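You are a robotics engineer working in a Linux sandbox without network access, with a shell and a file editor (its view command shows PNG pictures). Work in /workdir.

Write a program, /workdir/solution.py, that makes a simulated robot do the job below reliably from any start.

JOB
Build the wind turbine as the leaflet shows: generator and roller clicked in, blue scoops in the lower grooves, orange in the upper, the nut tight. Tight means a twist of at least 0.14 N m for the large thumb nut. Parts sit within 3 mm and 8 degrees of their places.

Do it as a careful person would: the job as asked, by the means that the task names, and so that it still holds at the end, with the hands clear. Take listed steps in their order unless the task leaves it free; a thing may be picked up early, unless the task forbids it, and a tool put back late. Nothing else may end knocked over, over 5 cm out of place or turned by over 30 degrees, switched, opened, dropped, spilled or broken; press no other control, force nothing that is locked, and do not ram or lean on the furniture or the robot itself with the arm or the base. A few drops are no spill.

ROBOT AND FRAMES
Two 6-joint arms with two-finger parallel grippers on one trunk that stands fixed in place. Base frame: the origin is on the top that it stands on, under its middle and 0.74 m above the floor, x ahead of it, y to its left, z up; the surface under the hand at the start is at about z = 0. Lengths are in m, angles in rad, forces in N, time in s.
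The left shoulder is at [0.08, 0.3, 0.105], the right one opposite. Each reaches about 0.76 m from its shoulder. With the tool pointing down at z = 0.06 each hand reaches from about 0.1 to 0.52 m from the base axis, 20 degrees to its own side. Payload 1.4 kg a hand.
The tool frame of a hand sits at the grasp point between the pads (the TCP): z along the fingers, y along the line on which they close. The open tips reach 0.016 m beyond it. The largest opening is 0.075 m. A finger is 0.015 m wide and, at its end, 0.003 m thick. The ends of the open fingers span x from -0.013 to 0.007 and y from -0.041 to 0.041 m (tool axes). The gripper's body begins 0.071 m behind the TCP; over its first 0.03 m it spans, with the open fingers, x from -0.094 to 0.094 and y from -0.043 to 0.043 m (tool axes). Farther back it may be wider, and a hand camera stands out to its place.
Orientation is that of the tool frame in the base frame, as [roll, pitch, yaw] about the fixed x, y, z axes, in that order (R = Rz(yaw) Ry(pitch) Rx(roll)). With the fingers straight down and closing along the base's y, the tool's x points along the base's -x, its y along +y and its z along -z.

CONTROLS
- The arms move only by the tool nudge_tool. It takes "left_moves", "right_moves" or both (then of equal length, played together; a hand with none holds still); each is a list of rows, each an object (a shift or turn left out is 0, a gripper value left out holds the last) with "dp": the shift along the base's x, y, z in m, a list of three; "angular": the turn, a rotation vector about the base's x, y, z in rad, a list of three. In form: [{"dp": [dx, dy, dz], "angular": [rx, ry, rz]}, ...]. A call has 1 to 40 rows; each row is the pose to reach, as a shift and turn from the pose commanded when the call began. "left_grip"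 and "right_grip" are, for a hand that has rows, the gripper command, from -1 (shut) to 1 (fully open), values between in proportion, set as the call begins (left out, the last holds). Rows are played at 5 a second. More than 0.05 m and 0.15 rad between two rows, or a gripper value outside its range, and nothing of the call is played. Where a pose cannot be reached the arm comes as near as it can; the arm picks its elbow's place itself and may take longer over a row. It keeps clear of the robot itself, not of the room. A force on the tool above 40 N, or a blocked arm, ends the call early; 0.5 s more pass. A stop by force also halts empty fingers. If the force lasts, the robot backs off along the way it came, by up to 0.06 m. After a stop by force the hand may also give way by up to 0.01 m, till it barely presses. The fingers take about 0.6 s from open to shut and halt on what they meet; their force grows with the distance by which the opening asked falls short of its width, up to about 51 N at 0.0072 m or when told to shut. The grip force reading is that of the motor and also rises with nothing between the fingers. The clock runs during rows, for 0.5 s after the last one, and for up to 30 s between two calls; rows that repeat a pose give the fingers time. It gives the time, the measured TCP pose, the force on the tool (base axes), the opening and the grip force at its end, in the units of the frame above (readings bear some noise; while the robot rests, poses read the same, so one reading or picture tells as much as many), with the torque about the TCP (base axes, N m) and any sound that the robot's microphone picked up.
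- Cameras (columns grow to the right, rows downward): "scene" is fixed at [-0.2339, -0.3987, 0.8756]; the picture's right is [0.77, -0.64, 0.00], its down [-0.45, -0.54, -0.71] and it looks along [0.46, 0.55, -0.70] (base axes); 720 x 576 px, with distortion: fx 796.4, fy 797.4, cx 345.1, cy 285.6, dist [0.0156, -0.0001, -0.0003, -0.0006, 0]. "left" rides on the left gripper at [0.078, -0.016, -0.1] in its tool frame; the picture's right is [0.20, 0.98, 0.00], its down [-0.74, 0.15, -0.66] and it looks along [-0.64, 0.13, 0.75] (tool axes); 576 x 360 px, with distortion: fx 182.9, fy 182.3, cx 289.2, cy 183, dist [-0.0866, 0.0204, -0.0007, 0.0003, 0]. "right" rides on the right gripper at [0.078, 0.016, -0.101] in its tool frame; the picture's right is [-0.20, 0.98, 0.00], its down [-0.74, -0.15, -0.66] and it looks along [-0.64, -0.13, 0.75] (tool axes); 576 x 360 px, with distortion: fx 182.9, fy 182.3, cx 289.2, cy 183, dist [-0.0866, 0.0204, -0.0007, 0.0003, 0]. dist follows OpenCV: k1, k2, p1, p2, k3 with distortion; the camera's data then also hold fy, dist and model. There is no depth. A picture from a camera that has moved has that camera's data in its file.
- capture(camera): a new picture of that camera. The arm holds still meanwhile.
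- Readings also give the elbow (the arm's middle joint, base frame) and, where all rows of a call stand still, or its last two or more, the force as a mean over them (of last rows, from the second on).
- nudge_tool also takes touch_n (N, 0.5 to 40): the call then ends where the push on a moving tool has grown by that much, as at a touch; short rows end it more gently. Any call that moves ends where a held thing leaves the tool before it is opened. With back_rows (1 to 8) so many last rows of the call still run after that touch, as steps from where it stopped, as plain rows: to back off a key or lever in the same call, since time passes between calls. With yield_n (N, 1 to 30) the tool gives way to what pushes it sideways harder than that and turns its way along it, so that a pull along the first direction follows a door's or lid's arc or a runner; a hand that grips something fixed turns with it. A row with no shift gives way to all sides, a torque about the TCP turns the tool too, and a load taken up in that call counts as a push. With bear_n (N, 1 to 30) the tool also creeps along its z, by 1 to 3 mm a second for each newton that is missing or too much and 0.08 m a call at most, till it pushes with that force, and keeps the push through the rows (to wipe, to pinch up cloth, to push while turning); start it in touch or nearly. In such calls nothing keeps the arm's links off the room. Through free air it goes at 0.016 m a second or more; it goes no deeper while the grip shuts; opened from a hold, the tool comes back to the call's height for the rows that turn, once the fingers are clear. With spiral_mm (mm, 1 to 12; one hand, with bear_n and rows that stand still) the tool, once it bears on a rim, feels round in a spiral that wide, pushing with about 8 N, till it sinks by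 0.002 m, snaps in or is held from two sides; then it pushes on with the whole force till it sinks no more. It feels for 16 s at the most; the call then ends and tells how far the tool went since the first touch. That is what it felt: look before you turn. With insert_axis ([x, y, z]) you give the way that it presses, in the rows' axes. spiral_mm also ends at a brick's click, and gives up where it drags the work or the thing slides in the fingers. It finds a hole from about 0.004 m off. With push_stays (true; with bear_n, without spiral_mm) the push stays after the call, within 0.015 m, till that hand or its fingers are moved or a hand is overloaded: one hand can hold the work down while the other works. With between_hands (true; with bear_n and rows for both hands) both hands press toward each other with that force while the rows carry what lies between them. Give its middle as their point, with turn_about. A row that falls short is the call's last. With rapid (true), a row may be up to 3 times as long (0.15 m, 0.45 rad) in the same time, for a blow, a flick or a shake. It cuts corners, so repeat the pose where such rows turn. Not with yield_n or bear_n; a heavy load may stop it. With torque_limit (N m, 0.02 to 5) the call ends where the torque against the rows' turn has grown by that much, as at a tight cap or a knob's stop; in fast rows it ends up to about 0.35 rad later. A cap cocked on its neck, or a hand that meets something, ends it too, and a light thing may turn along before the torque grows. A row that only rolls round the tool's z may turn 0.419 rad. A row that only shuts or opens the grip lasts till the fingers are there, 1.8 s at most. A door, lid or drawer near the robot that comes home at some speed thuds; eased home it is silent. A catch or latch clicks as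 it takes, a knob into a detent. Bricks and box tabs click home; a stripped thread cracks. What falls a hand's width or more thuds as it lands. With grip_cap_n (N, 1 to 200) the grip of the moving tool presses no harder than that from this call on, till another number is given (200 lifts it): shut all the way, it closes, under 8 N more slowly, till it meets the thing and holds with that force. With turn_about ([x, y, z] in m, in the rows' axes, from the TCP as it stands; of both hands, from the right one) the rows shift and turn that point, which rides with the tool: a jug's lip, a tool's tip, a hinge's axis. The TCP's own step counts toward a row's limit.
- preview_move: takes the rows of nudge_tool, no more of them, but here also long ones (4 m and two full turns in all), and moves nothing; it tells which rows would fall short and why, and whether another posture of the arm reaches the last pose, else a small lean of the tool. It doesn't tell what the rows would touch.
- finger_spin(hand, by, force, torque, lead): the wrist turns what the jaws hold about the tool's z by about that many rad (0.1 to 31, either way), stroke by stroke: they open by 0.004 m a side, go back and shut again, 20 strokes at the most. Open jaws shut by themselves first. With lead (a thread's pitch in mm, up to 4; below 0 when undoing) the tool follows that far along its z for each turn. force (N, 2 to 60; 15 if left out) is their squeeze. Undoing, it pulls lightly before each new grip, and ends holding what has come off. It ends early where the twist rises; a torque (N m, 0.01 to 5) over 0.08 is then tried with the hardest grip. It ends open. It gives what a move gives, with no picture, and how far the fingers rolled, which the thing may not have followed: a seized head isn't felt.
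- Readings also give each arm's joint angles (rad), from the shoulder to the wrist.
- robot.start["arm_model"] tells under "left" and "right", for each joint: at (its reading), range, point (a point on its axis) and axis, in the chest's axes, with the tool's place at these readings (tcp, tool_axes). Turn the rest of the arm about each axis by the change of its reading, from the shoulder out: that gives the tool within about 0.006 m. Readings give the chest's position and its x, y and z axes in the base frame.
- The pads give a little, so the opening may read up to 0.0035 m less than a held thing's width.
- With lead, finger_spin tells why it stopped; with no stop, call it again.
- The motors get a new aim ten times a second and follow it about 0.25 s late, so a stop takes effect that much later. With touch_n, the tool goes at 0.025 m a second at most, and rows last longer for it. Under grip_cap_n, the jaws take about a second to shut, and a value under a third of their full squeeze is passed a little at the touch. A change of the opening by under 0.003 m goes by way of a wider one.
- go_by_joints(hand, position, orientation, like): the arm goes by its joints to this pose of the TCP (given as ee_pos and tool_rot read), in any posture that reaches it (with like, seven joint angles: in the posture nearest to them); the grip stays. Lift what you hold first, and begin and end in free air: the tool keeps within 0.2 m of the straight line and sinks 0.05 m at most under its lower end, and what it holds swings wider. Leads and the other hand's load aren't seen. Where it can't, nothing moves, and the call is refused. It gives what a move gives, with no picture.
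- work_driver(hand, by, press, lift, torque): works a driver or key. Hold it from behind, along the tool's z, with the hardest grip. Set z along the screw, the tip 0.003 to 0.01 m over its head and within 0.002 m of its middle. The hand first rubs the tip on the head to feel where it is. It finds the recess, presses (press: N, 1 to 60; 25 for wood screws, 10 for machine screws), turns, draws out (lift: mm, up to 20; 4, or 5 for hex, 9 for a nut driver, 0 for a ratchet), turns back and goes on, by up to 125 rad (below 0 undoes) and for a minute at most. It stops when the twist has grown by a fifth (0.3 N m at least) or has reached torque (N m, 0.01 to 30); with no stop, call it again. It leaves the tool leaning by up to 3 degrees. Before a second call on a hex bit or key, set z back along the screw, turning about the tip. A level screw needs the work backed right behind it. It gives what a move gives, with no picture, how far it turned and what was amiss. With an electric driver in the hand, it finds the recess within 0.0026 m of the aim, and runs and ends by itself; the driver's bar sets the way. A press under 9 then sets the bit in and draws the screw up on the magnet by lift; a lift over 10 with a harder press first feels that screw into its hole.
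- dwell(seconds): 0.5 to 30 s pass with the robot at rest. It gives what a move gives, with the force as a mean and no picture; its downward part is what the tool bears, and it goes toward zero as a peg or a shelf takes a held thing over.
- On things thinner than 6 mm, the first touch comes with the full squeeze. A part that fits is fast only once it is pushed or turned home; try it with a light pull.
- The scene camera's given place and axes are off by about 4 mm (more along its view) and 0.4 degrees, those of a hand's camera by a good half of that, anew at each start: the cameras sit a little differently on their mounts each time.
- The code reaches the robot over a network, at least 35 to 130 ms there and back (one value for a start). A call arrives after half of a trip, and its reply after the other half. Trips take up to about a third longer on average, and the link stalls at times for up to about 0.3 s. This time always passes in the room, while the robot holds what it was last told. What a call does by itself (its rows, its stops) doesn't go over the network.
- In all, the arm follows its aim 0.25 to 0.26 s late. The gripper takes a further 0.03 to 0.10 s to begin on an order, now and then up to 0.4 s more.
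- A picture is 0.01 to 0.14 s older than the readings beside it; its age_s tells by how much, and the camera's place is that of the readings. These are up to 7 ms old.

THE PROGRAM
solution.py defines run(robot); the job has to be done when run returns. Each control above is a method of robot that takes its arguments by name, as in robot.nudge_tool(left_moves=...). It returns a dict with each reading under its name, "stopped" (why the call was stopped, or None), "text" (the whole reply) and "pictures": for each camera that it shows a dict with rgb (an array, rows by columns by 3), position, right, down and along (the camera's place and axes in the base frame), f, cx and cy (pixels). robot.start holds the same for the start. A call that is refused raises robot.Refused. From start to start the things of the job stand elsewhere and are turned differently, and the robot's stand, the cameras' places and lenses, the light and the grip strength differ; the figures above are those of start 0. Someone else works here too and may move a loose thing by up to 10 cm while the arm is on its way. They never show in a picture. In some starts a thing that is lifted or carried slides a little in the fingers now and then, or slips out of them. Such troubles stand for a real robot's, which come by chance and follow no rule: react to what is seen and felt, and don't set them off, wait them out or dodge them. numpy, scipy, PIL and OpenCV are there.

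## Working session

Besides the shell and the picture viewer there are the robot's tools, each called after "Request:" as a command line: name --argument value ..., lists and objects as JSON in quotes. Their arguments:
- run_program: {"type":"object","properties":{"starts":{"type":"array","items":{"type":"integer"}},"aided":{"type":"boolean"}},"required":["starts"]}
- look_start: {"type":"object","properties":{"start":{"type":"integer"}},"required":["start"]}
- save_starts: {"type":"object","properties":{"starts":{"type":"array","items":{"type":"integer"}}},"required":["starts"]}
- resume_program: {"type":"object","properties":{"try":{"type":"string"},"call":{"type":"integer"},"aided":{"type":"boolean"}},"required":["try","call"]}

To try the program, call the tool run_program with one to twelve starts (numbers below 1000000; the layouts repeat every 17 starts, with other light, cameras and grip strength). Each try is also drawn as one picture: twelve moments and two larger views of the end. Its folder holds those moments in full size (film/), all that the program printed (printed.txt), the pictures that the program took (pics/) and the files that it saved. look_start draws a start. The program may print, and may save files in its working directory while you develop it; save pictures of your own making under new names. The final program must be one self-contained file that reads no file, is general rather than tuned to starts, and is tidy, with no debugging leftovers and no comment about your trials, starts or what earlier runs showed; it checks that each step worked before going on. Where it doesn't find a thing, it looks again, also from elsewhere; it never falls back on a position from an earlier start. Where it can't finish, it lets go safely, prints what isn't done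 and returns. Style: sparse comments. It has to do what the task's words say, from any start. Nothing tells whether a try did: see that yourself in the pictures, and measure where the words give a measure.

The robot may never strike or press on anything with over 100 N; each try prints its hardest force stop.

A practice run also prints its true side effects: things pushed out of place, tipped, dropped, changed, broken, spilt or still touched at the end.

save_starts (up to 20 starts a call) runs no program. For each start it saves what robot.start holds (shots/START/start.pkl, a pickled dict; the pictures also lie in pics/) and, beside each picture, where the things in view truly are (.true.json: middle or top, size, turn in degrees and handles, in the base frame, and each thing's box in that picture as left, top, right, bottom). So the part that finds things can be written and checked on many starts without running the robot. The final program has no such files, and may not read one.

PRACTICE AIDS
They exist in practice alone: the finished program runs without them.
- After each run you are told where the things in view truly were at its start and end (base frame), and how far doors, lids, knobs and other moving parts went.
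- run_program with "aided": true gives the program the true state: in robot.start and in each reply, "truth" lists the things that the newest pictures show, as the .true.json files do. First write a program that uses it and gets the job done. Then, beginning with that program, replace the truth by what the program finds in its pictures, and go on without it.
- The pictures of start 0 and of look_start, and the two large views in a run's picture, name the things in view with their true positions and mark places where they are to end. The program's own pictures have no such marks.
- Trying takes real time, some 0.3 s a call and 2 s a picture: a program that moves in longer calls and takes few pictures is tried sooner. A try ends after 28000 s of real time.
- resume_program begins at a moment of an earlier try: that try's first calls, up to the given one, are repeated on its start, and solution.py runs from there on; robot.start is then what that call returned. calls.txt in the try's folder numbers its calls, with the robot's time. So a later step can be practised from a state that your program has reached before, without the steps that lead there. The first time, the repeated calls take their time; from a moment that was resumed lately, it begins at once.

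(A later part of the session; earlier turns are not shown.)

```bash
cd /workdir && cat dev/a_core.py dev/b_shapes.py
```

```text
"""Builds the wind turbine kit in the order of its leaflet."""
import collections
import contextlib
import functools
import itertools

import cv2
import numpy as np
from scipy.sparse.csgraph import dijkstra
from scipy.spatial import ConvexHull
from scipy.spatial.distance import cdist
from scipy.spatial.transform import Rotation

debug = note = lambda *a: None
MM = 0.001
DEG = np.pi / 180
UP = np.array([0.0, 0.0, 1.0])


# ---------------------------------------------------------------- geometry

def rot_x(a):
    c, s = np.cos(a), np.sin(a)
    return np.array([[1, 0, 0], [0, c, -s], [0, s, c]])


def rot_y(a):
    c, s = np.cos(a), np.sin(a)
    return np.array([[c, 0, s], [0, 1, 0], [-s, 0, c]])


def rot_z(a):
    c, s = np.cos(a), np.sin(a)
    return np.array([[c, -s, 0], [s, c, 0], [0, 0, 1]])


def rot_exp(v):
    return cv2.Rodrigues(np.array(v, float))[0]


def rot_log(R):
    return Rotation.from_matrix(R).as_rotvec()


def wrap(a, period=2 * np.pi):
    return (a + period / 2) % period - period / 2


def norm(v):
    return np.sqrt(np.sum(np.square(v), axis=-1))


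def unit(v):
    return v / np.maximum(norm(v), 1e-12)[..., None]


def heading(v):
    return np.arctan2(v[1], v[0])


def polar(a, r=1.0, z=0.0):
    return np.stack(np.broadcast_arrays(r * np.cos(a), r * np.sin(a), z), -1)


class Pose:
    def __init__(self, p=(0, 0, 0), R=None):
        self.p = np.array(p, float)
        self.R = np.eye(3) if R is None else R

    def __matmul__(self, other):
        return Pose(self.p + self.R @ other.p, self.R @ other.R)

    def __call__(self, points):
        return np.asarray(points, float) @ self.R.T + self.p

    def inv(self):
        return Pose(-self.p @ self.R, self.R.T)

    def local(self, points):
        return (points - self.p) @ self.R

    def shifted(self, d):
        return Pose(self.p + d, self.R)

    def raised(self, dz):
        return self.shifted(dz * UP)

    def plus(self, step):
        """Shift by step[:3] and turn about the own origin by step[3:], both in outer axes."""
        return Pose(self.p + step[:3], rot_exp(step[3:]) @ self.R)

    def minus(self, other):
        return np.r_[self.p - other.p, rot_log(self.R @ other.R.T)]

    @property
    def yaw(self):
        return heading(self.R[:, 0])

    @property
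    def lean(self):
        return np.arccos(np.clip(self.R[2, 2], -1, 1))


def upright(p, yaw=0.0):
    return Pose(p, rot_z(yaw))


# -------------------------------------------------------------- kinematics

FINGERS_DOWN = np.diag([-1.0, 1.0, -1.0])
LINKS = np.array([[0.02, 0, 0], [0, 0, 0.264], [0.245, 0, 0.06], [0, 0, -0.074], [0, 0, 0], [-0.044, 0, -0.1663]])
JOINT_AXES = (2, 1, 1, 1, 0, 2)
JOINT_LOW = np.array([-2.58, -1.536, -1.536, -3.107, -1.536, -2.059])
JOINT_HIGH = np.array([2.58, 2.059, 1.483, -0.035, 1.536, 2.059])
SIDE = {'left': 1, 'right': -1}


def hand_rotation(yaw, tilt):
    """Pads upright, the camera looking along yaw, the fingers leaning that way by tilt."""
    return rot_z(yaw) @ rot_y(-tilt) @ FINGERS_DOWN


def arm_root(hand):
    return np.array([0.06, 0.3 * SIDE[hand], 0.105])


def forward(hand, q):
    """Tool pose, joint points and joint axes."""
    p, R = arm_root(hand), np.eye(3)
    points, axes = np.empty((6, 3)), np.empty((6, 3))
    for j, axis in enumerate(JOINT_AXES):
        points[j], axes[j] = p, R[:, axis]
        R = R @ (rot_x, rot_y, rot_z)[axis](q[j])
        p = p + R @ LINKS[j]
    return Pose(p, R @ FINGERS_DOWN), points, axes


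def inverse(hand, pose):
    """Joint angles with the elbow up, or None beyond reach. Limits are not applied."""
    R = pose.R @ FINGERS_DOWN
    wrist = pose.p - R @ LINKS[5] - arm_root(hand)
    q1 = heading(wrist)
    M = rot_z(-q1) @ R
    pitch, q5, q6 = np.arctan2(M[0, 2], M[2, 2]), -np.arcsin(np.clip(M[1, 2], -1, 1)), np.arctan2(M[1, 0], M[1, 1])
    r = np.hypot(wrist[0], wrist[1]) - LINKS[0, 0] - LINKS[3, 2] * np.sin(pitch)
    z = wrist[2] - LINKS[3, 2] * np.cos(pitch)
    upper, fore = norm(LINKS[1]), norm(LINKS[2])
    cosine = (r * r + z * z - upper ** 2 - fore ** 2) / (2 * upper * fore)
    if abs(cosine) >= 1:
        return None
    bend = np.arccos(cosine)
    q2 = np.arctan2(r, z) - np.arctan2(fore * np.sin(bend), upper + fore * cosine)
    q3 = bend - np.arctan2(LINKS[2, 0], LINKS[2, 2])
    return np.array([q1, q2, q3, pitch - q2 - q3, q5, q6])


def joint_room(q):
    """Least distance to a joint's end or to the outstretched elbow."""
    if q is None:
        return -1.0
    return min(np.min(q - JOINT_LOW), np.min(JOINT_HIGH - q), q[2] + 1.05)


def jacobian(hand, q, point=None):
    pose, points, axes = forward(hand, q)
    return np.vstack([np.cross(axes, (pose.p if point is None else point) - points).T, axes.T])
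from a_core import *


# ------------------------------------------------------------------ shapes

COLOURS = {
    'table': (140, 140, 140), 'pine': (52, 92, 70), 'green': (45, 120, 50), 'blue': (40, 70, 145),
    'orange': (180, 92, 35), 'yellow': (210, 172, 42), 'red': (150, 35, 30), 'black': (38, 38, 38),
    'white': (190, 190, 190), 'groove': (135, 135, 135), 'slate': (105, 122, 145), 'steel': (130, 130, 130),
    'brass': (140, 120, 70), 'hole': (45, 45, 45), 'void': (4, 4, 4), 'finger': (55, 55, 55),
    'print': (140, 140, 140), 'unknown': (100, 100, 100),
}
PAINT = {name: i for i, name in enumerate(COLOURS)}
OPPONENT = np.array([[1 / 3, 1 / 3, 1 / 3], [0.7071, -0.7071, 0], [0.4082, 0.4082, -0.8165]], np.float32)
SHADES = np.array(list(COLOURS.values())) @ OPPONENT.T


def spread(length, step, least):
    n = int(np.clip(length / step, least, 70))
    return (np.arange(n) + 0.5) / n


def straight(a, b, out, step):
    s = spread(norm(b - a), step, 1)[:, None]
    return a + s * (b - a), np.tile(unit(b - a), (len(s), 1)), np.tile(out, (len(s), 1))


class Round:
    """Upright cylinder, tube or half tube (mm). Its edges: T top, B bottom, t and b inner, S sides, E ends."""

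    def __init__(self, paint, radius, z0, z1, edges='', bore=0.0, at=(0, 0), facing=None):
        self.paint, self.edges, self.facing = PAINT[paint], edges, facing
        self.radius, self.bore, self.z0, self.z1 = radius * MM, bore * MM, z0 * MM, z1 * MM
        self.at = np.array([at[0], at[1], 0]) * MM
        self.corners = self.at + np.array([[-self.radius, -self.radius, self.z0], [self.radius, self.radius, self.z1]])

    def covers(self, x, y):
        return True if self.facing is None else x * np.cos(self.facing) + y * np.sin(self.facing) >= 0

    def distance(self, points):
        x, y, z = ((points - self.at) @ rot_z(self.facing or 0)).T
        if self.facing is None:
            side = np.hypot(x, y) - self.radius
        else:
            middle = (self.radius + self.bore) / 2
            side = np.where(x > 0, np.abs(np.hypot(x, y) - middle), np.hypot(x, np.abs(y) - middle))
            side = side - (self.radius - middle)
        over = np.maximum(z - self.z1, self.z0 - z)
        return np.hypot(np.maximum(side, 0), np.maximum(over, 0)) + np.minimum(np.maximum(side, over), 0)

    def depth(self, eye, rays):
        ex, ey, ez = eye - self.at
        dx, dy, dz = rays.T
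        a, b = dx * dx + dy * dy + 1e-12, ex * dx + ey * dy
        t = ((self.z1 if ez > self.z0 else self.z0) - ez) / (dz + 1e-12)
        x, y = ex + t * dx, ey + t * dy
        rr = x * x + y * y
        best = np.where((rr <= self.radius ** 2) & (rr >= self.bore ** 2) & (t > 0) & self.covers(x, y), t, np.inf)
        for r in (self.radius, self.bore) if self.bore else (self.radius,):
            disc = b * b - a * (ex * ex + ey * ey - r * r)
            root = np.sqrt(np.abs(disc))
            for sign in (-1, 1) if self.bore else (-1,):
                t = (sign * root - b) / a
                z = ez + t * dz
                hit = (disc > 0) & (t > 0) & (t < best) & (z >= self.z0) & (z <= self.z1)
                best = np.where(hit & self.covers(ex + t * dx, ey + t * dy), t, best)
        return best

    def arc(self, step):
        span = 2 * np.pi if self.facing is None else np.pi
        return (self.facing or 0) + span * (spread(self.radius * span, step, 10) - 0.5)

    def curves(self, eye, step):
        """Edges as (points, tangents, directions out of the solid)."""
        a = self.arc(step)
        for key, r, z, out, up in (('T', self.radius, self.z1, 1, 1), ('B', self.radius, self.z0, 1, 0),
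                                   ('t', self.bore, self.z1, -1, 1), ('b', self.bore, self.z0, -1, 0)):
            if key in self.edges and r > step / 2:
                yield self.at + polar(a, r, z), polar(a + np.pi / 2), polar(a, out, up)
        posts = []
        away = np.hypot(*(eye - self.at)[:2])
        if 'S' in self.edges and away > self.radius:
            for a in heading(eye - self.at) + np.arccos(self.radius / away) * np.array([-1, 1]):
                if self.covers(np.cos(a), np.sin(a)):
                    posts.append((polar(a, self.radius), polar(a)))
        if 'E' in self.edges:
            for a in self.facing + np.array([-np.pi, np.pi]) / 2:
                posts += [(polar(a, r), polar(a, out) - polar(self.facing))
                          for r, out in ((self.radius, 1), (self.bore, -1))]
        for foot, out in posts:
            yield straight(self.at + foot + self.z0 * UP, self.at + foot + self.z1 * UP, out, step)


class Block:
    """Convex solid given by its corners (mm); its edges are pairs of their numbers."""

    def __init__(self, paint, corners, edges=()):
        self.paint, self.corners, self.edges = PAINT[paint], np.array(list(corners)) * MM, edges
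        self.planes = np.unique(ConvexHull(self.corners).equations.round(7), axis=0)

    def distance(self, points):
        return (points @ self.planes[:, :3].T + self.planes[:, 3]).max(1)

    def depth(self, eye, rays):
        rate = rays @ self.planes[:, :3].T + 1e-12
        t = -(self.planes[:, :3] @ eye + self.planes[:, 3]) / rate
        enter, leave = np.where(rate < 0, t, -np.inf).max(1), np.where(rate > 0, t, np.inf).min(1)
        return np.where((enter < leave) & (enter > 0), enter, np.inf)

    def curves(self, eye, step):
        for i, j in self.edges:
            a, b = self.corners[i], self.corners[j]
            faces = np.abs(self.planes @ np.r_[(a + b) / 2, 1]) < 1e-6
            yield straight(a, b, self.planes[faces, :3].sum(0), step)


class Clutter(Block):
    """A region that is taken up by other things, except round the places where parts have stood."""

    def __init__(self, *sides):
        super().__init__('unknown', itertools.product(*sides))
        self.clearings = [np.zeros(2)]

    def distance(self, points):
        return np.maximum(super().distance(points), 0.05 - cdist(points[:, :2], self.clearings).min(1))


class Balls:
    """Rough bulk of the robot's parts (m)."""
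    paint = PAINT['unknown']

    def __init__(self, centres, radii):
        self.centres, self.radii = centres, radii
        self.corners = np.vstack([centres - radii[:, None], centres + radii[:, None]])

    def distance(self, points):
        return (cdist(points, self.centres) - self.radii).min(1)

    def depth(self, eye, rays):
        along = rays @ (self.centres - eye).T
        inside = along ** 2 - norm(self.centres - eye) ** 2 + self.radii ** 2
        return np.where((inside > 0) & (along > 0), along, np.inf).min(1)


def box(paint, xs, ys, zs, edges=()):
    return Block(paint, itertools.product(xs, ys, zs), edges)


class Shape:
    def __init__(self, *solids):
        self.solids = solids
        corners = np.vstack([s.corners for s in solids])
        self.middle = (corners.min(0) + corners.max(0)) / 2
        self.size = norm(corners.max(0) - self.middle)
        self.radius, self.height = corners[:, 0].max(), corners[:, 2].max()


def finger_shape(side):
    tip = [(x, y, z) for x, z in ((-4.8, 14.4), (7, 14)) for y in (-0.25, 2.3)]
    waist = [(x, y, -15) for x in (-29.5, 7.2) for y in (0.25, 7.45)]
    root = [(x, y, z) for z in (-52, -72) for x in (-58, 7) for y in (2, 24)]
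    return Shape(Block('finger', np.multiply(tip + waist, (1, side, 1)), ((0, 4), (3, 7), (0, 2), (2, 3))),
                 Block('unknown', np.multiply(waist + root, (1, side, 1))))


def grooves(paint, radius, top, edges, bore):
    return [Round(paint, radius, 3, top, edges, bore, polar(a, 30), a + np.pi / 2) for a in THIRDS]


BOX_EDGES = [(i, i + bit) for i in range(8) for bit in (1, 2, 4) if not i & bit]
THIRDS = np.arange(3) * 2 * np.pi / 3
EASEL = ((205, 0), (205, 8), (370, 260), (420, 260), (420, 0))
SHAPES = {
    'base': Shape(box('pine', (-54.3, 84.3), (-49.4, 49.4), (1.2, 15.2), BOX_EDGES), Round('pine', 8, 15.2, 37),
                  Round('steel', 3.95, 37, 195, 'S'), Round('steel', 3, 195, 198),
                  Round('pine', 17, 15.2, 21, '', 14.5, (35, 0)), Round('red', 2.4, 15.2, 27, 'S', at=(69.5, -34)),
                  box('unknown', (-73, 103), (-11, 11), (0, 3))),
    'generator': Shape(Round('slate', 13.6, 2, 23.1, 'TBS'), Round('black', 13.5, 0, 2),
                       Round('brass', 3.4, 23.1, 24.5, 'TB'), Round('steel', 1.2, 24.5, 35)),
    'roller': Shape(Round('red', 6.7, 1, 11.8, 'TBS'), Round('hole', 1.7, 2, 11.85, 'T')),
    'bearing': Shape(Round('steel', 11, 0, 8), Round('black', 9.1, 1, 8.05, 'Tt', 6.3), Round('black', 4.3, 1, 8.05)),
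    'wheel': Shape(Round('black', 27.9, 0.7, 8.7, 'TBS'), Round('yellow', 25.1, 1, 8.9, 'T'),
                   Round('yellow', 9, 1, 12.9), Round('hole', 4, 1, 12.95, 'T')),
    'plate': Shape(Round('white', 52, 1.3, 2.9, 'TB'), Round('white', 9, 0, 56, 'TS'), Round('hole', 4, 1, 56.05, 'T'),
                   *grooves('white', 20.5, 8.8, '', 13.5), *grooves('groove', 18.8, 8.85, 'Tt', 15.2)),
    'blue': Shape(Round('blue', 17.9, 0.9, 52, 'TBtbSE', 16.1, facing=0)),
    'orange': Shape(Round('orange', 17.9, 0.9, 52, 'TBtbSE', 16.1, facing=0)),
    'disc': Shape(Round('green', 52, 1.4, 2.4, 'TB'), Round('green', 9, 0, 14, 'TS'),
                  Round('hole', 3.9, 1, 14.05, 'T')),
    'nut': Shape(Round('black', 14.5, 3, 15, 'TBS'), Round('black', 8, 0, 3), Round('void', 4.2, 1, 15.05, 'T')),
    # The surroundings, in the frame of the turbine's base.
    'leaflets': Shape(*(Block('print', [(x, *yz) for x in xs for yz in EASEL]) for xs in ((-245, 245), (440, 900)))),
    'wall': Shape(box('unknown', (-600, -490), (-600, 600), (0, 900))),
    'other kit': Shape(Clutter((345, 900), (-125, 190), (0, 56))),
    # The robot.
    'finger+': finger_shape(1),
    'finger-': finger_shape(-1),
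    'palm': Shape(box('unknown', (-94, 8), (-45, 45), (-95, -64)), Round('unknown', 30, -220, -95, at=(-44, 0))),
    'trunk': Shape(Round('unknown', 53, 0, 30), Round('unknown', 42, 30, 60),
                   Balls(np.linspace((0, 0, 0.08), (-0.16, 0, 0.54), 20), np.full(20, 0.03)),
                   Balls(np.array([(-0.16, 0, 0.6), (-0.115, 0, 0.68)]), np.array([0.04, 0.06])),
                   *(Round('unknown', 45, 0, 80, at=(60, y)) for y in (-300, 300)),
                   *(box('unknown', (20, 100), (y - 103, y + 103), (0, 22)) for y in (-300, 300))),
    'trunk margin': Shape(Round('unknown', 65, 0, 42)),
}
ROUND = ('generator', 'roller', 'bearing', 'wheel', 'disc', 'nut')
GROOVE = upright((0.030, 0, 0.003), np.pi / 2)
GROOVE_DEPTH = 0.006
```

```bash
cd /workdir && cat dev/c_vision.py dev/d_body.py
```

```text
from b_shapes import *


# ------------------------------------------------------------------ vision

def twists_about(points, axes):
    """Motions (shift at the origin, turn) of unit turns about these axes, one a column."""
    return np.hstack([np.cross(points, axes), axes]).T


class Node:
    """A frame within its parent's frame; one of a kind has that kind's shape."""

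    def __init__(self, pose, parent=None, kind=None):
        self.state, self.parent, self.kind, self.shape = pose, parent, kind, SHAPES.get(kind)

    @property
    def world(self):
        return self.parent.world @ self.state if self.parent else self.state

    def chain(self):
        return [self] + (self.parent.chain() if self.parent else [])

    def correct(self, state, step):
        self.state = state.plus(step)

    def twists(self):
        axes = self.parent.world.R if self.parent else np.eye(3)
        return np.hstack([np.vstack([axes, 0 * axes]), twists_about(self.world.p, axes.T)])


def doubt(xy, z=0.01, lean=0.01, yaw=0.01):
    """Covariance of a pose from standard deviations in mm and degrees."""
    return np.diag(np.square([xy * MM, xy * MM, z * MM, lean * DEG, lean * DEG, yaw * DEG]))


def camera_pose(picture):
    u, _, vt = np.linalg.svd(np.array([picture['right'], picture['down'], picture['along']]).T)
    return Pose(picture['position'], u @ vt)


class View:
    """A white-balanced picture in opponent colours, with its lens and its camera's frame."""

    def __init__(self, picture, node):
        self.node = node
        self.focal = np.array([picture['f'], picture.get('fy', picture['f'])])
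        self.centre = np.array([picture['cx'], picture['cy']])
        self.dist = np.array(picture.get('dist', np.zeros(5)), float)
        rgb = np.asarray(picture['rgb'], np.float32)
        coarse = cv2.resize(rgb, None, fx=0.125, fy=0.125, interpolation=cv2.INTER_AREA).reshape(-1, 3)
        coarse = coarse[coarse.mean(1) >= 0.7 * np.percentile(coarse.mean(1), 70)]
        tint = np.median(coarse / (coarse.mean(1, keepdims=True) + 1e-3), axis=0)
        self.image = cv2.transform(rgb, OPPONENT * np.float32(140 / np.median(coarse.mean(1)) / tint))
        self.limits = np.array(rgb.shape[1::-1]) - 1

    def project(self, points):
        q = self.node.world.local(points)
        z = np.maximum(q[..., 2], 0.3 * norm(q) + 1e-9)
        x, y = q[..., 0] / z, q[..., 1] / z
        k1, k2, p1, p2, k3 = self.dist
        rr = x * x + y * y
        k = 1 + rr * (k1 + rr * (k2 + rr * k3))
        return np.stack([x * k + 2 * p1 * x * y + p2 * (rr + 2 * x * x),
                         y * k + p1 * (rr + 2 * y * y) + 2 * p2 * x * y], -1) * self.focal + self.centre

    def rays(self, pixels):
        flat = cv2.undistortPointsIter(((pixels - self.centre) / self.focal).reshape(-1, 1, 2), np.eye(3), self.dist,
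                                       None, None, (cv2.TERM_CRITERIA_COUNT, 12, 0))[:, 0]
        return unit(np.c_[flat, np.ones(len(flat))]) @ self.node.world.R.T

    def inside(self, pixels, margin=2.0):
        return np.all((pixels >= margin) & (pixels <= self.limits - margin), axis=-1)

    def scale(self, point):
        """Length that one pixel covers at this point."""
        return max(self.node.world.local(point)[2], 0.03) / self.focal[0]


def sample(image, pixels, method=cv2.INTER_LINEAR):
    flat = np.asarray(pixels, np.float32).reshape(-1, 2)
    padded = np.zeros((len(flat) // 1024 + 1, 1024, 2), np.float32)
    padded.reshape(-1, 2)[:len(flat)] = flat
    values = cv2.remap(image, padded, None, method, borderMode=cv2.BORDER_REPLICATE)
    return values.reshape(-1, *image.shape[2:])[:len(flat)].reshape(pixels.shape[:-1] + image.shape[2:])


def cast(things, eye, rays):
    """Distance to the first of the things that each ray meets, and the paint there."""
    depth, paint = np.full(len(rays), np.inf), np.zeros(len(rays), int)
    for thing in things:
        pose = thing.world
        middle = pose(thing.shape.middle) - eye
        along = np.maximum(rays @ middle, 0)
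        near = np.flatnonzero(middle @ middle - along ** 2 < thing.shape.size ** 2)
        own_eye, own_rays = pose.local(eye), rays[near] @ pose.R
        for solid in thing.shape.solids if len(near) else ():
            t = solid.depth(own_eye, own_rays)
            closer = t < depth[near]
            depth[near[closer]], paint[near[closer]] = t[closer], solid.paint
    return depth, paint


EDGE_NOISE = 0.5


class Outline:
    """The visible edges of a thing in a view, each with the likeliest steps in colour across it."""

    def __init__(self, view, thing, scene, reach):
        self.view, self.thing, self.count, self.found = view, thing, 0, 0
        pose, eye = thing.world, view.node.world.p
        step = 3 * view.scale(pose(thing.shape.middle))
        curves = [c for solid in thing.shape.solids for c in solid.curves(pose.local(eye), step)]
        if not curves:
            return
        points, tangents, outs = (np.vstack(part) for part in zip(*curves))
        pixels = view.project(pose(points))
        keep = np.flatnonzero(view.inside(pixels, 3))
        sight = pose(points[keep] + 0.2 * MM * outs[keep]) - eye
        keep = keep[cast(scene, eye, unit(sight))[0] > norm(sight) - 0.1 * MM]
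        if not len(keep):
            return
        pixels = pixels[keep]
        along = unit(view.project(pose(points[keep] + 0.1 * MM * tangents[keep])) - pixels)
        across = along[:, ::-1] * (1, -1)
        paints = cast(scene, eye, view.rays(np.vstack([pixels - across, pixels + across])))[1].reshape(2, -1)
        change = SHADES[paints[1]] - SHADES[paints[0]]
        coloured = norm(change[:, 1:]) > 20
        shiny = (paints == PAINT['steel']).any(0) & (np.abs(change[:, 0]) < 65) & ~coloured
        good = (paints[0] != paints[1]) & (coloured | shiny | (np.abs(change[:, 0]) > 30))
        good &= (paints != PAINT['unknown']).all(0)
        good &= (paints != PAINT['print']).all(0) | (paints == PAINT['black']).any(0)
        if not good.any():
            return
        change[shiny, 0] = 45
        probe = change * np.where(coloured[:, None], (0.01, 1, 1), (1, 0, 0))
        probe = (probe / np.maximum(np.sum(probe * change, 1, keepdims=True), 1))[good]
        self.index = keep[good]
        self.points, self.across, self.count = points[keep[good]], across[good], int(good.sum())
        beside = view.project(pose(self.points + MM * outs[keep[good]])) - pixels[good]
        self.outward = np.sign(np.sum(beside * self.across, 1))
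        offsets = np.arange(-reach - 1, reach + 1.01, 0.5)
        grid = pixels[good, None] + offsets[:, None] * self.across[:, None]
        strip = sample(view.image, np.array([grid + k * along[good, None] for k in (-1, 0, 1)]), cv2.INTER_CUBIC)
        profile = np.einsum('nkc,nc->nk', strip.mean(0), probe)
        slope = (profile[:, 3:] + profile[:, 2:-1] - profile[:, 1:-2] - profile[:, :-3]) / 2
        slope = np.where(shiny[good, None], np.abs(slope), slope)
        before, here, after = slope[:, :-2], slope[:, 1:-1], slope[:, 2:]
        strength = np.where((here >= before) & (here > after) & (here > 0.06), here, 0)
        where = offsets[2:-3] + 0.25 + 0.25 * (after - before) / np.maximum(2 * here - before - after, 1e-6)
        best = np.argsort(-strength, axis=1)[:, :3]
        strength = np.take_along_axis(strength, best, 1)
        self.contrast, self.strength = strength, strength / np.maximum(strength[:, :1], 0.2)
        self.steps = np.take_along_axis(where, best, 1) + np.sum(pixels[good] * self.across, 1, keepdims=True)

    def misfit(self, slack):
        """Misses (pixels), their weights, and their gradients for a motion of the thing."""
        points = self.thing.world(self.points)
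        seen = np.sum(self.view.project(points + 1e-5 * np.eye(4, 3)[:, None]) * self.across, -1)
        misses = seen[3][:, None] - self.steps
        trust = self.strength ** 2 / (1 + (misses / slack) ** 2) ** 2
        rows, pick = np.arange(self.count), trust.argmax(1)
        self.miss, self.weight = misses[rows, pick], trust[rows, pick]
        self.found = int(np.sum((np.abs(self.miss) < 1.0) & (self.weight > 0)))
        self.evidence = np.sum(np.minimum(self.contrast[rows, pick], 0.3) / (1 + (self.miss / 0.8) ** 4))
        gradient = (seen[:3] - seen[3]).T / 1e-5
        return self.miss, self.weight, np.hstack([gradient, np.cross(points, gradient)])

    def information(self, slack):
        """Normal equations for a motion of the thing against the camera; the last column is their right side."""
        miss, weight, gradient = self.misfit(slack)
        J = np.hstack([gradient, miss[:, None], self.across, self.outward[:, None]])
        A = J.T @ (J * weight[:, None]) / EDGE_NOISE ** 2
        # A whole outline may lie a little off or look a little too wide; that is eliminated here.
        rides_along = self.view.node.parent and self.thing.parent is self.view.node.parent
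        bias = np.square((0.3, 0.3, 0.6) if rides_along else (0.15, 0.15, 0.15))
        return A[:6, :7] - A[:6, 7:] @ np.linalg.solve(A[7:, 7:] + np.diag(1 / bias), A[7:, :7])


def matched(outlines, thing=None):
    """How many edge points were found, and how many should show."""
    own = [o for o in outlines if thing is None or o.thing is thing]
    return sum(o.found for o in own), sum(o.count for o in own)


def agrees(outlines, thing, share):
    """Whether this share of the thing's edges was found, or too little of it shows to tell."""
    found, count = matched(outlines, thing)
    return count < 10 or found >= share * count


class Belief:
    """One Gaussian over the errors of many frames."""

    def __init__(self):
        self.slots, self.cov = {}, np.zeros((0, 0))

    def assume(self, node, cov):
        if node not in self.slots:
            self.slots[node] = slice(len(self.cov), len(self.cov) + len(cov))
            self.cov = np.pad(self.cov, (0, len(cov)))
        self.cov[self.slots[node]] = self.cov[:, self.slots[node]] = 0
        return self.loosen(node, cov)

    def loosen(self, node, cov):
        if node.kind in ROUND:
            spin = np.r_[0, 0, 0, node.state.R[:, 2]]
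            cov = (np.eye(6) - np.outer(spin, spin)) @ cov @ (np.eye(6) - np.outer(spin, spin))
        self.cov[self.slots[node], self.slots[node]] += cov
        return self

    def forget_all_but(self, things, kinds):
        """Drops the frames of these kinds that are no longer among the things."""
        kept = {node: slot for node, slot in self.slots.items() if node.kind not in kinds or node in things}
        index = np.r_[tuple(kept.values())]
        self.cov = self.cov[np.ix_(index, index)]
        self.slots = {node: slice(*np.searchsorted(index, (slot.start, slot.stop))) for node, slot in kept.items()}

    def fade(self, node, keep, variance):
        """Keeps a share of each of the node's errors and makes the rest unknown again."""
        self.cov[self.slots[node]] *= keep[:, None]
        self.cov[:, self.slots[node]] *= keep
        self.loosen(node, np.diag(variance * (1 - keep ** 2)))
        node.correct(node.state * keep, 0)

    def attach(self, node, parent, keep):
        """Makes the node ride with a new parent. The matrix keep maps its errors to those that remain."""
        motion = self.twists(node) - self.twists(parent)
        node.state, node.parent = parent.world.inv() @ node.world, parent
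        change = np.eye(len(self.cov))
        change[self.slots[node]] = keep @ np.linalg.solve(node.twists(), motion)
        self.cov = change @ self.cov @ change.T
        return self

    def snapshot(self):
        return {node: node.state for node in self.slots}, self.cov.copy()

    def restore(self, snapshot):
        self.apply(snapshot[0], np.zeros(len(self.cov)))
        self.cov = snapshot[1].copy()

    def apply(self, states, step):
        for node, slot in self.slots.items():
            node.correct(states[node], step[slot])

    def twists(self, node):
        T = np.zeros((6, len(self.cov)))
        for link in node.chain():
            if link in self.slots:
                T[:, self.slots[link]] = link.twists()
        return T

    def fit(self, sightings, reaches, guess=0):
        """Moves the frames till the outlines match. A sighting is (view, things to match, all that may hide them)."""
        states, prior = self.snapshot()
        step, outlines = np.zeros(len(prior)) + guess, []
        self.apply(states, step)
        for reach in reaches:
            outlines = [Outline(view, thing, scene, reach) for view, things, scene in sightings for thing in things]
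            outlines = [o for o in outlines if o.count]
            for slack in (0.7, 0.45, 0.3):
                H, g = np.zeros_like(prior), np.zeros(len(prior))
                for outline in outlines:
                    A = outline.information(max(slack * reach, 0.9))
                    T = self.twists(outline.thing) - self.twists(outline.view.node)
                    H += T.T @ A[:, :6] @ T
                    g += T.T @ A[:, 6]
                cov = np.linalg.solve(np.eye(len(prior)) + prior @ H, prior)
                self.cov, step = (cov + cov.T) / 2, cov @ (H @ step - g)
                self.apply(states, step)
        return outlines
from c_vision import *


# ---------------------------------------------------------- the arm's body

def weight_torques(hand, q):
    tool, points, axes = forward(hand, q)
    masses = np.array([0, 1.24, 0.85, 0.46, 0.35, 0.65])
    centres = np.array([points[0], (points[1] + points[2]) / 2, (points[2] + points[3]) / 2,
                        (points[3] + 3 * points[4]) / 4 + 0.04 * axes[4], points[4] + 0.036 * tool.R[:, 2],
                        tool((-0.044, 0, -0.09))])
    return np.array([np.cross(masses[j:] @ (centres[j:] - points[j]), -9.81 * UP) @ axes[j] for j in range(6)])


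class Tool(Node):
    """The true tool frame. Its errors: joint zeros, sag under weight, wander with posture, and the arm's seat."""
    SAG = np.array([0, 0.55, 0.45, 5.5, 8, 0]) * 1e-3
    PLAY = np.array([1.2, 0, 0, 2.5, 1.9, 1.0]) * 1e-3
    VARIANCE = np.square(1e-3 * np.array([15, 15, 15, 35, 35, 35, 0, 0.4, 0.4, 3.5, 6, 0,
                                          0.8, 0.6, 0.6, 1.5, 1.5, 1.5, 4, 4, 3, 8, 12, 0]))

    def __init__(self, hand, q):
        super().__init__(np.zeros(24))
        self.hand, self.q, self.trend = hand, q, np.zeros(6)
        self.follow(q)

    def follow(self, q):
        """Takes a new reading; gives the share of each error that outlasts the move."""
        moved, self.q, self.torques = q - self.q, q, weight_torques(self.hand, q)
        self.trend = np.clip(self.trend + moved / 0.002, -1, 1)
        self.correct(self.state, 0)
        return np.repeat([1, 1, np.exp(-0.01 - norm(moved) / 0.5), 1], 6)

    def bend(self, torques):
        zeros, sag, wander, _ = self.state.reshape(4, 6)
        return zeros + (self.SAG + sag) * torques + wander + self.PLAY * np.clip(torques / 0.15 - self.trend, -1, 1)

    def correct(self, state, step):
        self.state = state + step
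        root = Pose(arm_root(self.hand))
        self.seat = root.plus(self.state[18:]) @ root.inv()
        self.angles = self.q + self.bend(self.torques)
        pose, self.points, self.axes = forward(self.hand, self.angles)
        self.pose = self.seat @ pose

    @property
    def world(self):
        return self.pose

    def twists(self):
        joints = twists_about(self.seat(self.points), self.axes @ self.seat.R.T)
        return np.hstack([joints, joints * self.torques, joints, Node(Pose(arm_root(self.hand))).twists()])

    def angles_for(self, pose):
        return inverse(self.hand, self.seat.inv() @ pose)

    def pose_at(self, angles):
        return self.seat @ forward(self.hand, angles)[0]

    def reading_at(self, angles):
        """The pose that is read when the joints truly stand at these angles."""
        return forward(self.hand, angles - self.bend(weight_torques(self.hand, angles - self.state[:6])))[0]

    def room(self, angles):
        return -1.0 if angles is None else min(joint_room(angles), joint_room(angles - self.state[:6]))


def link_balls(hand, q):
    """Balls that fill the arm from the shoulder to the gripper's motor."""
    tool, points, axes = forward(hand, q)
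    crook = points[2] + 0.06 * rot_z(q[0]) @ rot_y(q[1] + q[2]) @ UP
    centres = np.vstack([np.linspace(points[1], points[2], 7), np.linspace(crook, points[3], 7), points[4],
                         points[4] + 0.055 * axes[4], (points[3] + points[4]) / 2 + 0.04 * axes[4],
                         tool((-0.044, 0, -0.12))])
    return centres, MM * np.array([55, 42, 38, 38, 38, 42, 55, 55, 40, 36, 36, 36, 40, 48, 40, 42, 42, 36])


@functools.lru_cache(maxsize=None)
def hand_balls(hand, gap_mm):
    """Balls that fill the camera, the palm and the fingers, in the tool's frame."""
    balls = [(87, -18 * SIDE[hand], -111, 19)]
    balls += [(x, -(6 + 0.14 * x) * SIDE[hand], -111, 6) for x in range(-8, 70, 8)]
    balls += [(x, y, -84, 18) for x in (-80, -62, -44, -26, -9) for y in (-28, 0, 28)]
    balls += [(x, side * (gap_mm / 2 + 12), -63, 12) for x in (-84, -64, -44, -24, -5) for side in (1, -1)]
    for z, back, thick in ((14, -8, 3), (8, -12, 4), (2, -16, 5), (-5, -21, 6), (-14, -28, 8), (-25, -36, 12),
                           (-38, -45, 18), (-50, -56, 24)):
        balls += [(x, side * (gap_mm + thick) / 2, z, thick / 2)
                  for x in np.linspace(back + thick / 2, 7 - thick / 2, 4) for side in (1, -1)]
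    balls = np.array(balls) * MM
    return balls[:, :3], balls[:, 3]


def camera_mount(hand):
    side = SIDE[hand]
    return camera_pose({'position': (0.0782, -0.0162 * side, -0.1007), 'right': (0.2031 * side, 0.9792, 0),
                        'down': (-0.7385, 0.1532 * side, -0.6566), 'along': (-0.643, 0.1333 * side, 0.7542)})
```

```bash
cd /workdir && cat dev/e_find.py
```

```text
from d_body import *


# ----------------------------------------------------------- finding parts

SCOOPS = ('blue', 'orange')
HUES = {'pine': (163, 210, 0.2), 'green': (135, 170, 0.35), 'blue': (230, 280, 0.33), 'orange': (41, 64, 0.45),
        'yellow': (64, 95, 0.45), 'red': (10, 42, 0.45), 'slate': (205, 295, 0.08)}
# Per kind: the paint that gives it away, that patch's height, a radius within it and radii beyond it (mm).
PATCHES = {'base': ('pine', 13, 40, 100), 'disc': ('green', 3, 45, 60), 'plate': ('white', 3, 47, 57),
           'wheel': ('yellow', 9, 19, 31), 'blue': ('blue', 26, 6, 44), 'orange': ('orange', 26, 6, 44),
           'generator': ('slate', 13, 10, 31), 'nut': ('black', 8, 11, 26), 'roller': ('red', 6, 4, 16),
           'bearing': ('seal', 8, 7.7, 10.4, 5.2)}
CELL = 0.0015


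def paint_map(view, paint):
    """How much each pixel looks like the paint; against the table, it stands out by about 1."""
    if paint == 'seal':
        return np.log(np.maximum(view.image[..., 0], 0) + 6) / -0.175
    light, a, b = cv2.split(cv2.GaussianBlur(view.image, (0, 0), 0.7))
    light = np.maximum(light, 0) + 6
    saturation = np.hypot(a, b) / light
    if paint not in HUES:
        return np.log(light * (1 + saturation)) / -0.7 if paint == 'black' else np.log(light) / 0.22 - 4 * saturation
    low, high, least = HUES[paint]
    if paint == 'slate':
        saturation = np.minimum(saturation, 0.5 - saturation)
    hue = np.degrees(np.arctan2(b, a)) % 360
    return np.clip(np.minimum(hue - low, high - hue) / 4 + 0.5, 0, 1) * np.clip(saturation / least - 0.5, 0, 1)


def table_grid(low, high, z):
    x, y = np.meshgrid(np.arange(low[0], high[0], CELL), np.arange(low[1], high[1], CELL), indexing='ij')
    return np.stack([x, y, np.full_like(x, z)], -1)


def in_sight(view, scene, points):
    flat = points.reshape(-1, 3)
    sight = flat - view.node.world.p
    free = cast(scene, view.node.world.p, unit(sight))[0] > norm(sight)
    return (free & view.inside(view.project(flat))).reshape(points.shape[:-1])


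def bare(view, scene, grid):
    """Where on a grid nothing known covers the picture."""
    coarse, eye = grid[2::4, 2::4], view.node.world.p
    empty = np.isinf(cast(scene, eye, unit(coarse.reshape(-1, 3) - eye))[0]).reshape(coarse.shape[:2])
    return (cv2.resize(np.float32(empty), grid.shape[1::-1]) > 0.6) & view.inside(view.project(grid))


def patch_places(view, paints, kind, scene, low, high):
    """Places between two corners where a patch like the kind's shows, the likeliest first."""
    _, z, *radii = PATCHES[kind]
    beyond = max(radii)
    grid = table_grid(np.subtract(low, beyond * MM), np.add(high, beyond * MM), z * MM)
    values = np.where(bare(view, scene, grid), sample(paints, view.project(grid)), np.float32('nan'))
    score = np.zeros_like(values)
    for way in polar(np.arange(20) * np.pi / 10, MM / CELL)[:, :2]:
        inner, *outer = (np.roll(values, np.round(r * way).astype(int), (0, 1)) for r in radii)
        score += np.nan_to_num(np.clip(inner - np.max(outer, 0), -0.6, 0.6)) / 12
    score = cv2.GaussianBlur(score, (0, 0), 0.3 if kind == 'bearing' else 1)
    score *= np.all((grid[..., :2] >= low) & (grid[..., :2] <= high), axis=-1)
    while score.max() > 0.12:
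        place = grid[np.unravel_index(score.argmax(), score.shape)]
        score[norm(grid - place) < max(0.6 * beyond, 12) * MM] = 0
        yield place * (1, 1, 0)


def stencil(view, thing, margin):
    """A grid of pixels round the thing, with the thing's depth and its softened patch on it."""
    middle = thing.world(thing.shape.middle)
    reach = (thing.shape.size + margin) / view.scale(middle)
    steps = np.linspace(-reach, reach, 48)
    pixels = view.project(middle) + np.stack(np.meshgrid(steps, steps), -1)
    depth, paint = (x.reshape(48, 48) for x in cast([thing], view.node.world.p, view.rays(pixels)))
    patch = np.float32(paint == PAINT[PATCHES[thing.kind][0]])
    return pixels, depth, cv2.GaussianBlur(patch, (0, 0), max(24 / reach, 0.5))


def slide_into_place(view, paints, thing):
    """Shifts the thing on the table to where its patch matches best; gives the match."""
    pixels, _, patch = stencil(view, thing, 20 * MM)
    template = np.float32(1.15 * patch - cv2.GaussianBlur(patch, (0, 0), 2))
    match = cv2.filter2D(sample(paints, pixels) - 0.5, -1, template, borderType=cv2.BORDER_REPLICATE)[12:37, 12:37]
    row, column = np.unravel_index(match.argmax(), match.shape)
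    middle, eye = thing.world(thing.shape.middle), view.node.world.p
    ray = view.rays(view.project(middle) + pixels[row + 12, column + 12] - pixels[24, 24])[0]
    thing.state = thing.state.shifted(eye + ray * (middle - eye)[2] / ray[2] - middle)
    return match.max()


def likeness(view, paints, thing, scene):
    """How well the thing's patch shows where it should, from 0 to 1."""
    pixels, depth, patch = stencil(view, thing, 2 * MM)
    other = cast(scene, view.node.world.p, view.rays(pixels))[0].reshape(depth.shape)
    near = cv2.dilate(np.uint8(np.isfinite(depth)), np.ones((7, 7))) > 0
    shown = near & view.inside(pixels) & (depth <= other)
    least = {'black': 0.75, 'pine': 0.25}.get(PATCHES[thing.kind][0], 0.45)
    if patch[shown].sum() <= least * patch.sum() or patch[shown].std() < 0.1:
        return 0
    (own, shared), (_, seen) = np.cov(patch[shown], sample(paints, pixels)[shown])
    return np.clip(shared / own / 0.7, 0, 1) * max(shared, 0) / np.sqrt(own * seen + 1e-12)


def seal_likeness(view, paints, bearing, scene):
    """How much of the bearing's seal shows darker than the steel on both its sides, from 0 to 1."""
    _, z, *radii = PATCHES['bearing']
    points = bearing.world(polar(np.arange(24) * np.pi / 12, np.c_[radii], z) * MM)
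    seal, *steel = sample(paints, view.project(points), cv2.INTER_CUBIC)
    return max(np.mean(np.clip(3 * (seal - np.max(steel, 0)), -1, 1) * in_sight(view, scene, points[0])), 0) ** 2


def groove_yaw(view, plate, scene):
    """The turn of a plate at which its grooves lie on the darkest lines."""
    arc = np.linspace(0.1, np.pi - 0.1, 14)
    lines = GROOVE.p + polar(arc, np.array([[17.0], [14.3], [19.7]]) * MM, GROOVE_DEPTH)
    yaws = np.arange(0, 360, 2) * DEG
    points = np.array([upright(plate.world.p, yaw)(lines) for yaw in yaws])
    light = sample(view.image, view.project(points))[..., 0]
    darker = np.clip(light[:, 1:].min(1) - light[:, 0], -10, 30) * in_sight(view, scene, points[:, 0] + 2 * MM * UP)
    return yaws[darker.sum(1).reshape(3, -1).sum(0).argmax()]


def overlaps(thing, scene):
    if thing.kind == 'base':
        return False
    body = thing.shape.solids[0]
    foot = thing.world(polar(body.arc(MM), body.radius - MM, 2.7 * MM))
    return any(other.shape.solids[0].distance(other.world.local(foot)).min() < 0.5 * MM for other in scene)


def settle(view, paints, thing, scene):
    """Fits the thing's outline to the view; gives the score of that match, from 0 to 1."""
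    sighting = [(view, [thing], scene + [thing])]
    reach = np.clip(min(thing.shape.radius / 4, 5 * MM) / view.scale(thing.world.p), 2, 9)
    Belief().assume(thing, doubt(6, yaw=15)).fit(sighting, (reach,))
    if thing.kind == 'plate':
        thing.state = upright(thing.state.p, groove_yaw(view, thing, scene + [thing]))
    found, count = matched(Belief().assume(thing, doubt(6, yaw=15)).fit(sighting, (3, 2)))
    judge = seal_likeness if thing.kind == 'bearing' else likeness
    return 0 if overlaps(thing, scene) else judge(view, paints, thing, scene) * found / max(count, 10)


def match_at(view, paints, kind, place, scene):
    """The best match (score, thing) for a thing of this kind that stands near a place."""
    tries = [Node(upright(place, -np.pi / 2), None, kind)]
    if kind in SCOOPS:
        tries = [Node(upright(place - polar(yaw, 0.008), yaw), None, kind) for yaw in np.arange(0, 360, 20) * DEG]
    if PATCHES[kind][0] in HUES:
        tries.sort(key=lambda thing: -slide_into_place(view, paints, thing))
    return max(((settle(view, paints, thing, scene), thing) for thing in tries[:3]), key=lambda match: match[0])


def misread(view, scoop, scene):
    """Whether a scoop of the scene matches the view clearly better when it faces another way."""
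    paints, scene = paint_map(view, scoop.kind), [thing for thing in scene if thing is not scoop]
    own = settle(view, paints, Node(scoop.world, None, scoop.kind), scene)
    score, other = match_at(view, paints, scoop.kind, scoop.world((0.008, 0, 0)), scene)
    return score > max(own + 0.2, 0.75) and abs(wrap(other.world.yaw - scoop.world.yaw)) > 25 * DEG


def find(view, kind, scene, low, high):
    """The best match (score, thing) for a thing that stands between two corners and is not yet in the scene."""
    paints, best = paint_map(view, PATCHES[kind][0]), (0.0, None)
    for place in itertools.islice(patch_places(view, paints, kind, scene, low, high), 8):
        best = max(best, match_at(view, paints, kind, place, scene), key=lambda match: match[0])
        if best[0] > 0.85:
            break
    return best
```

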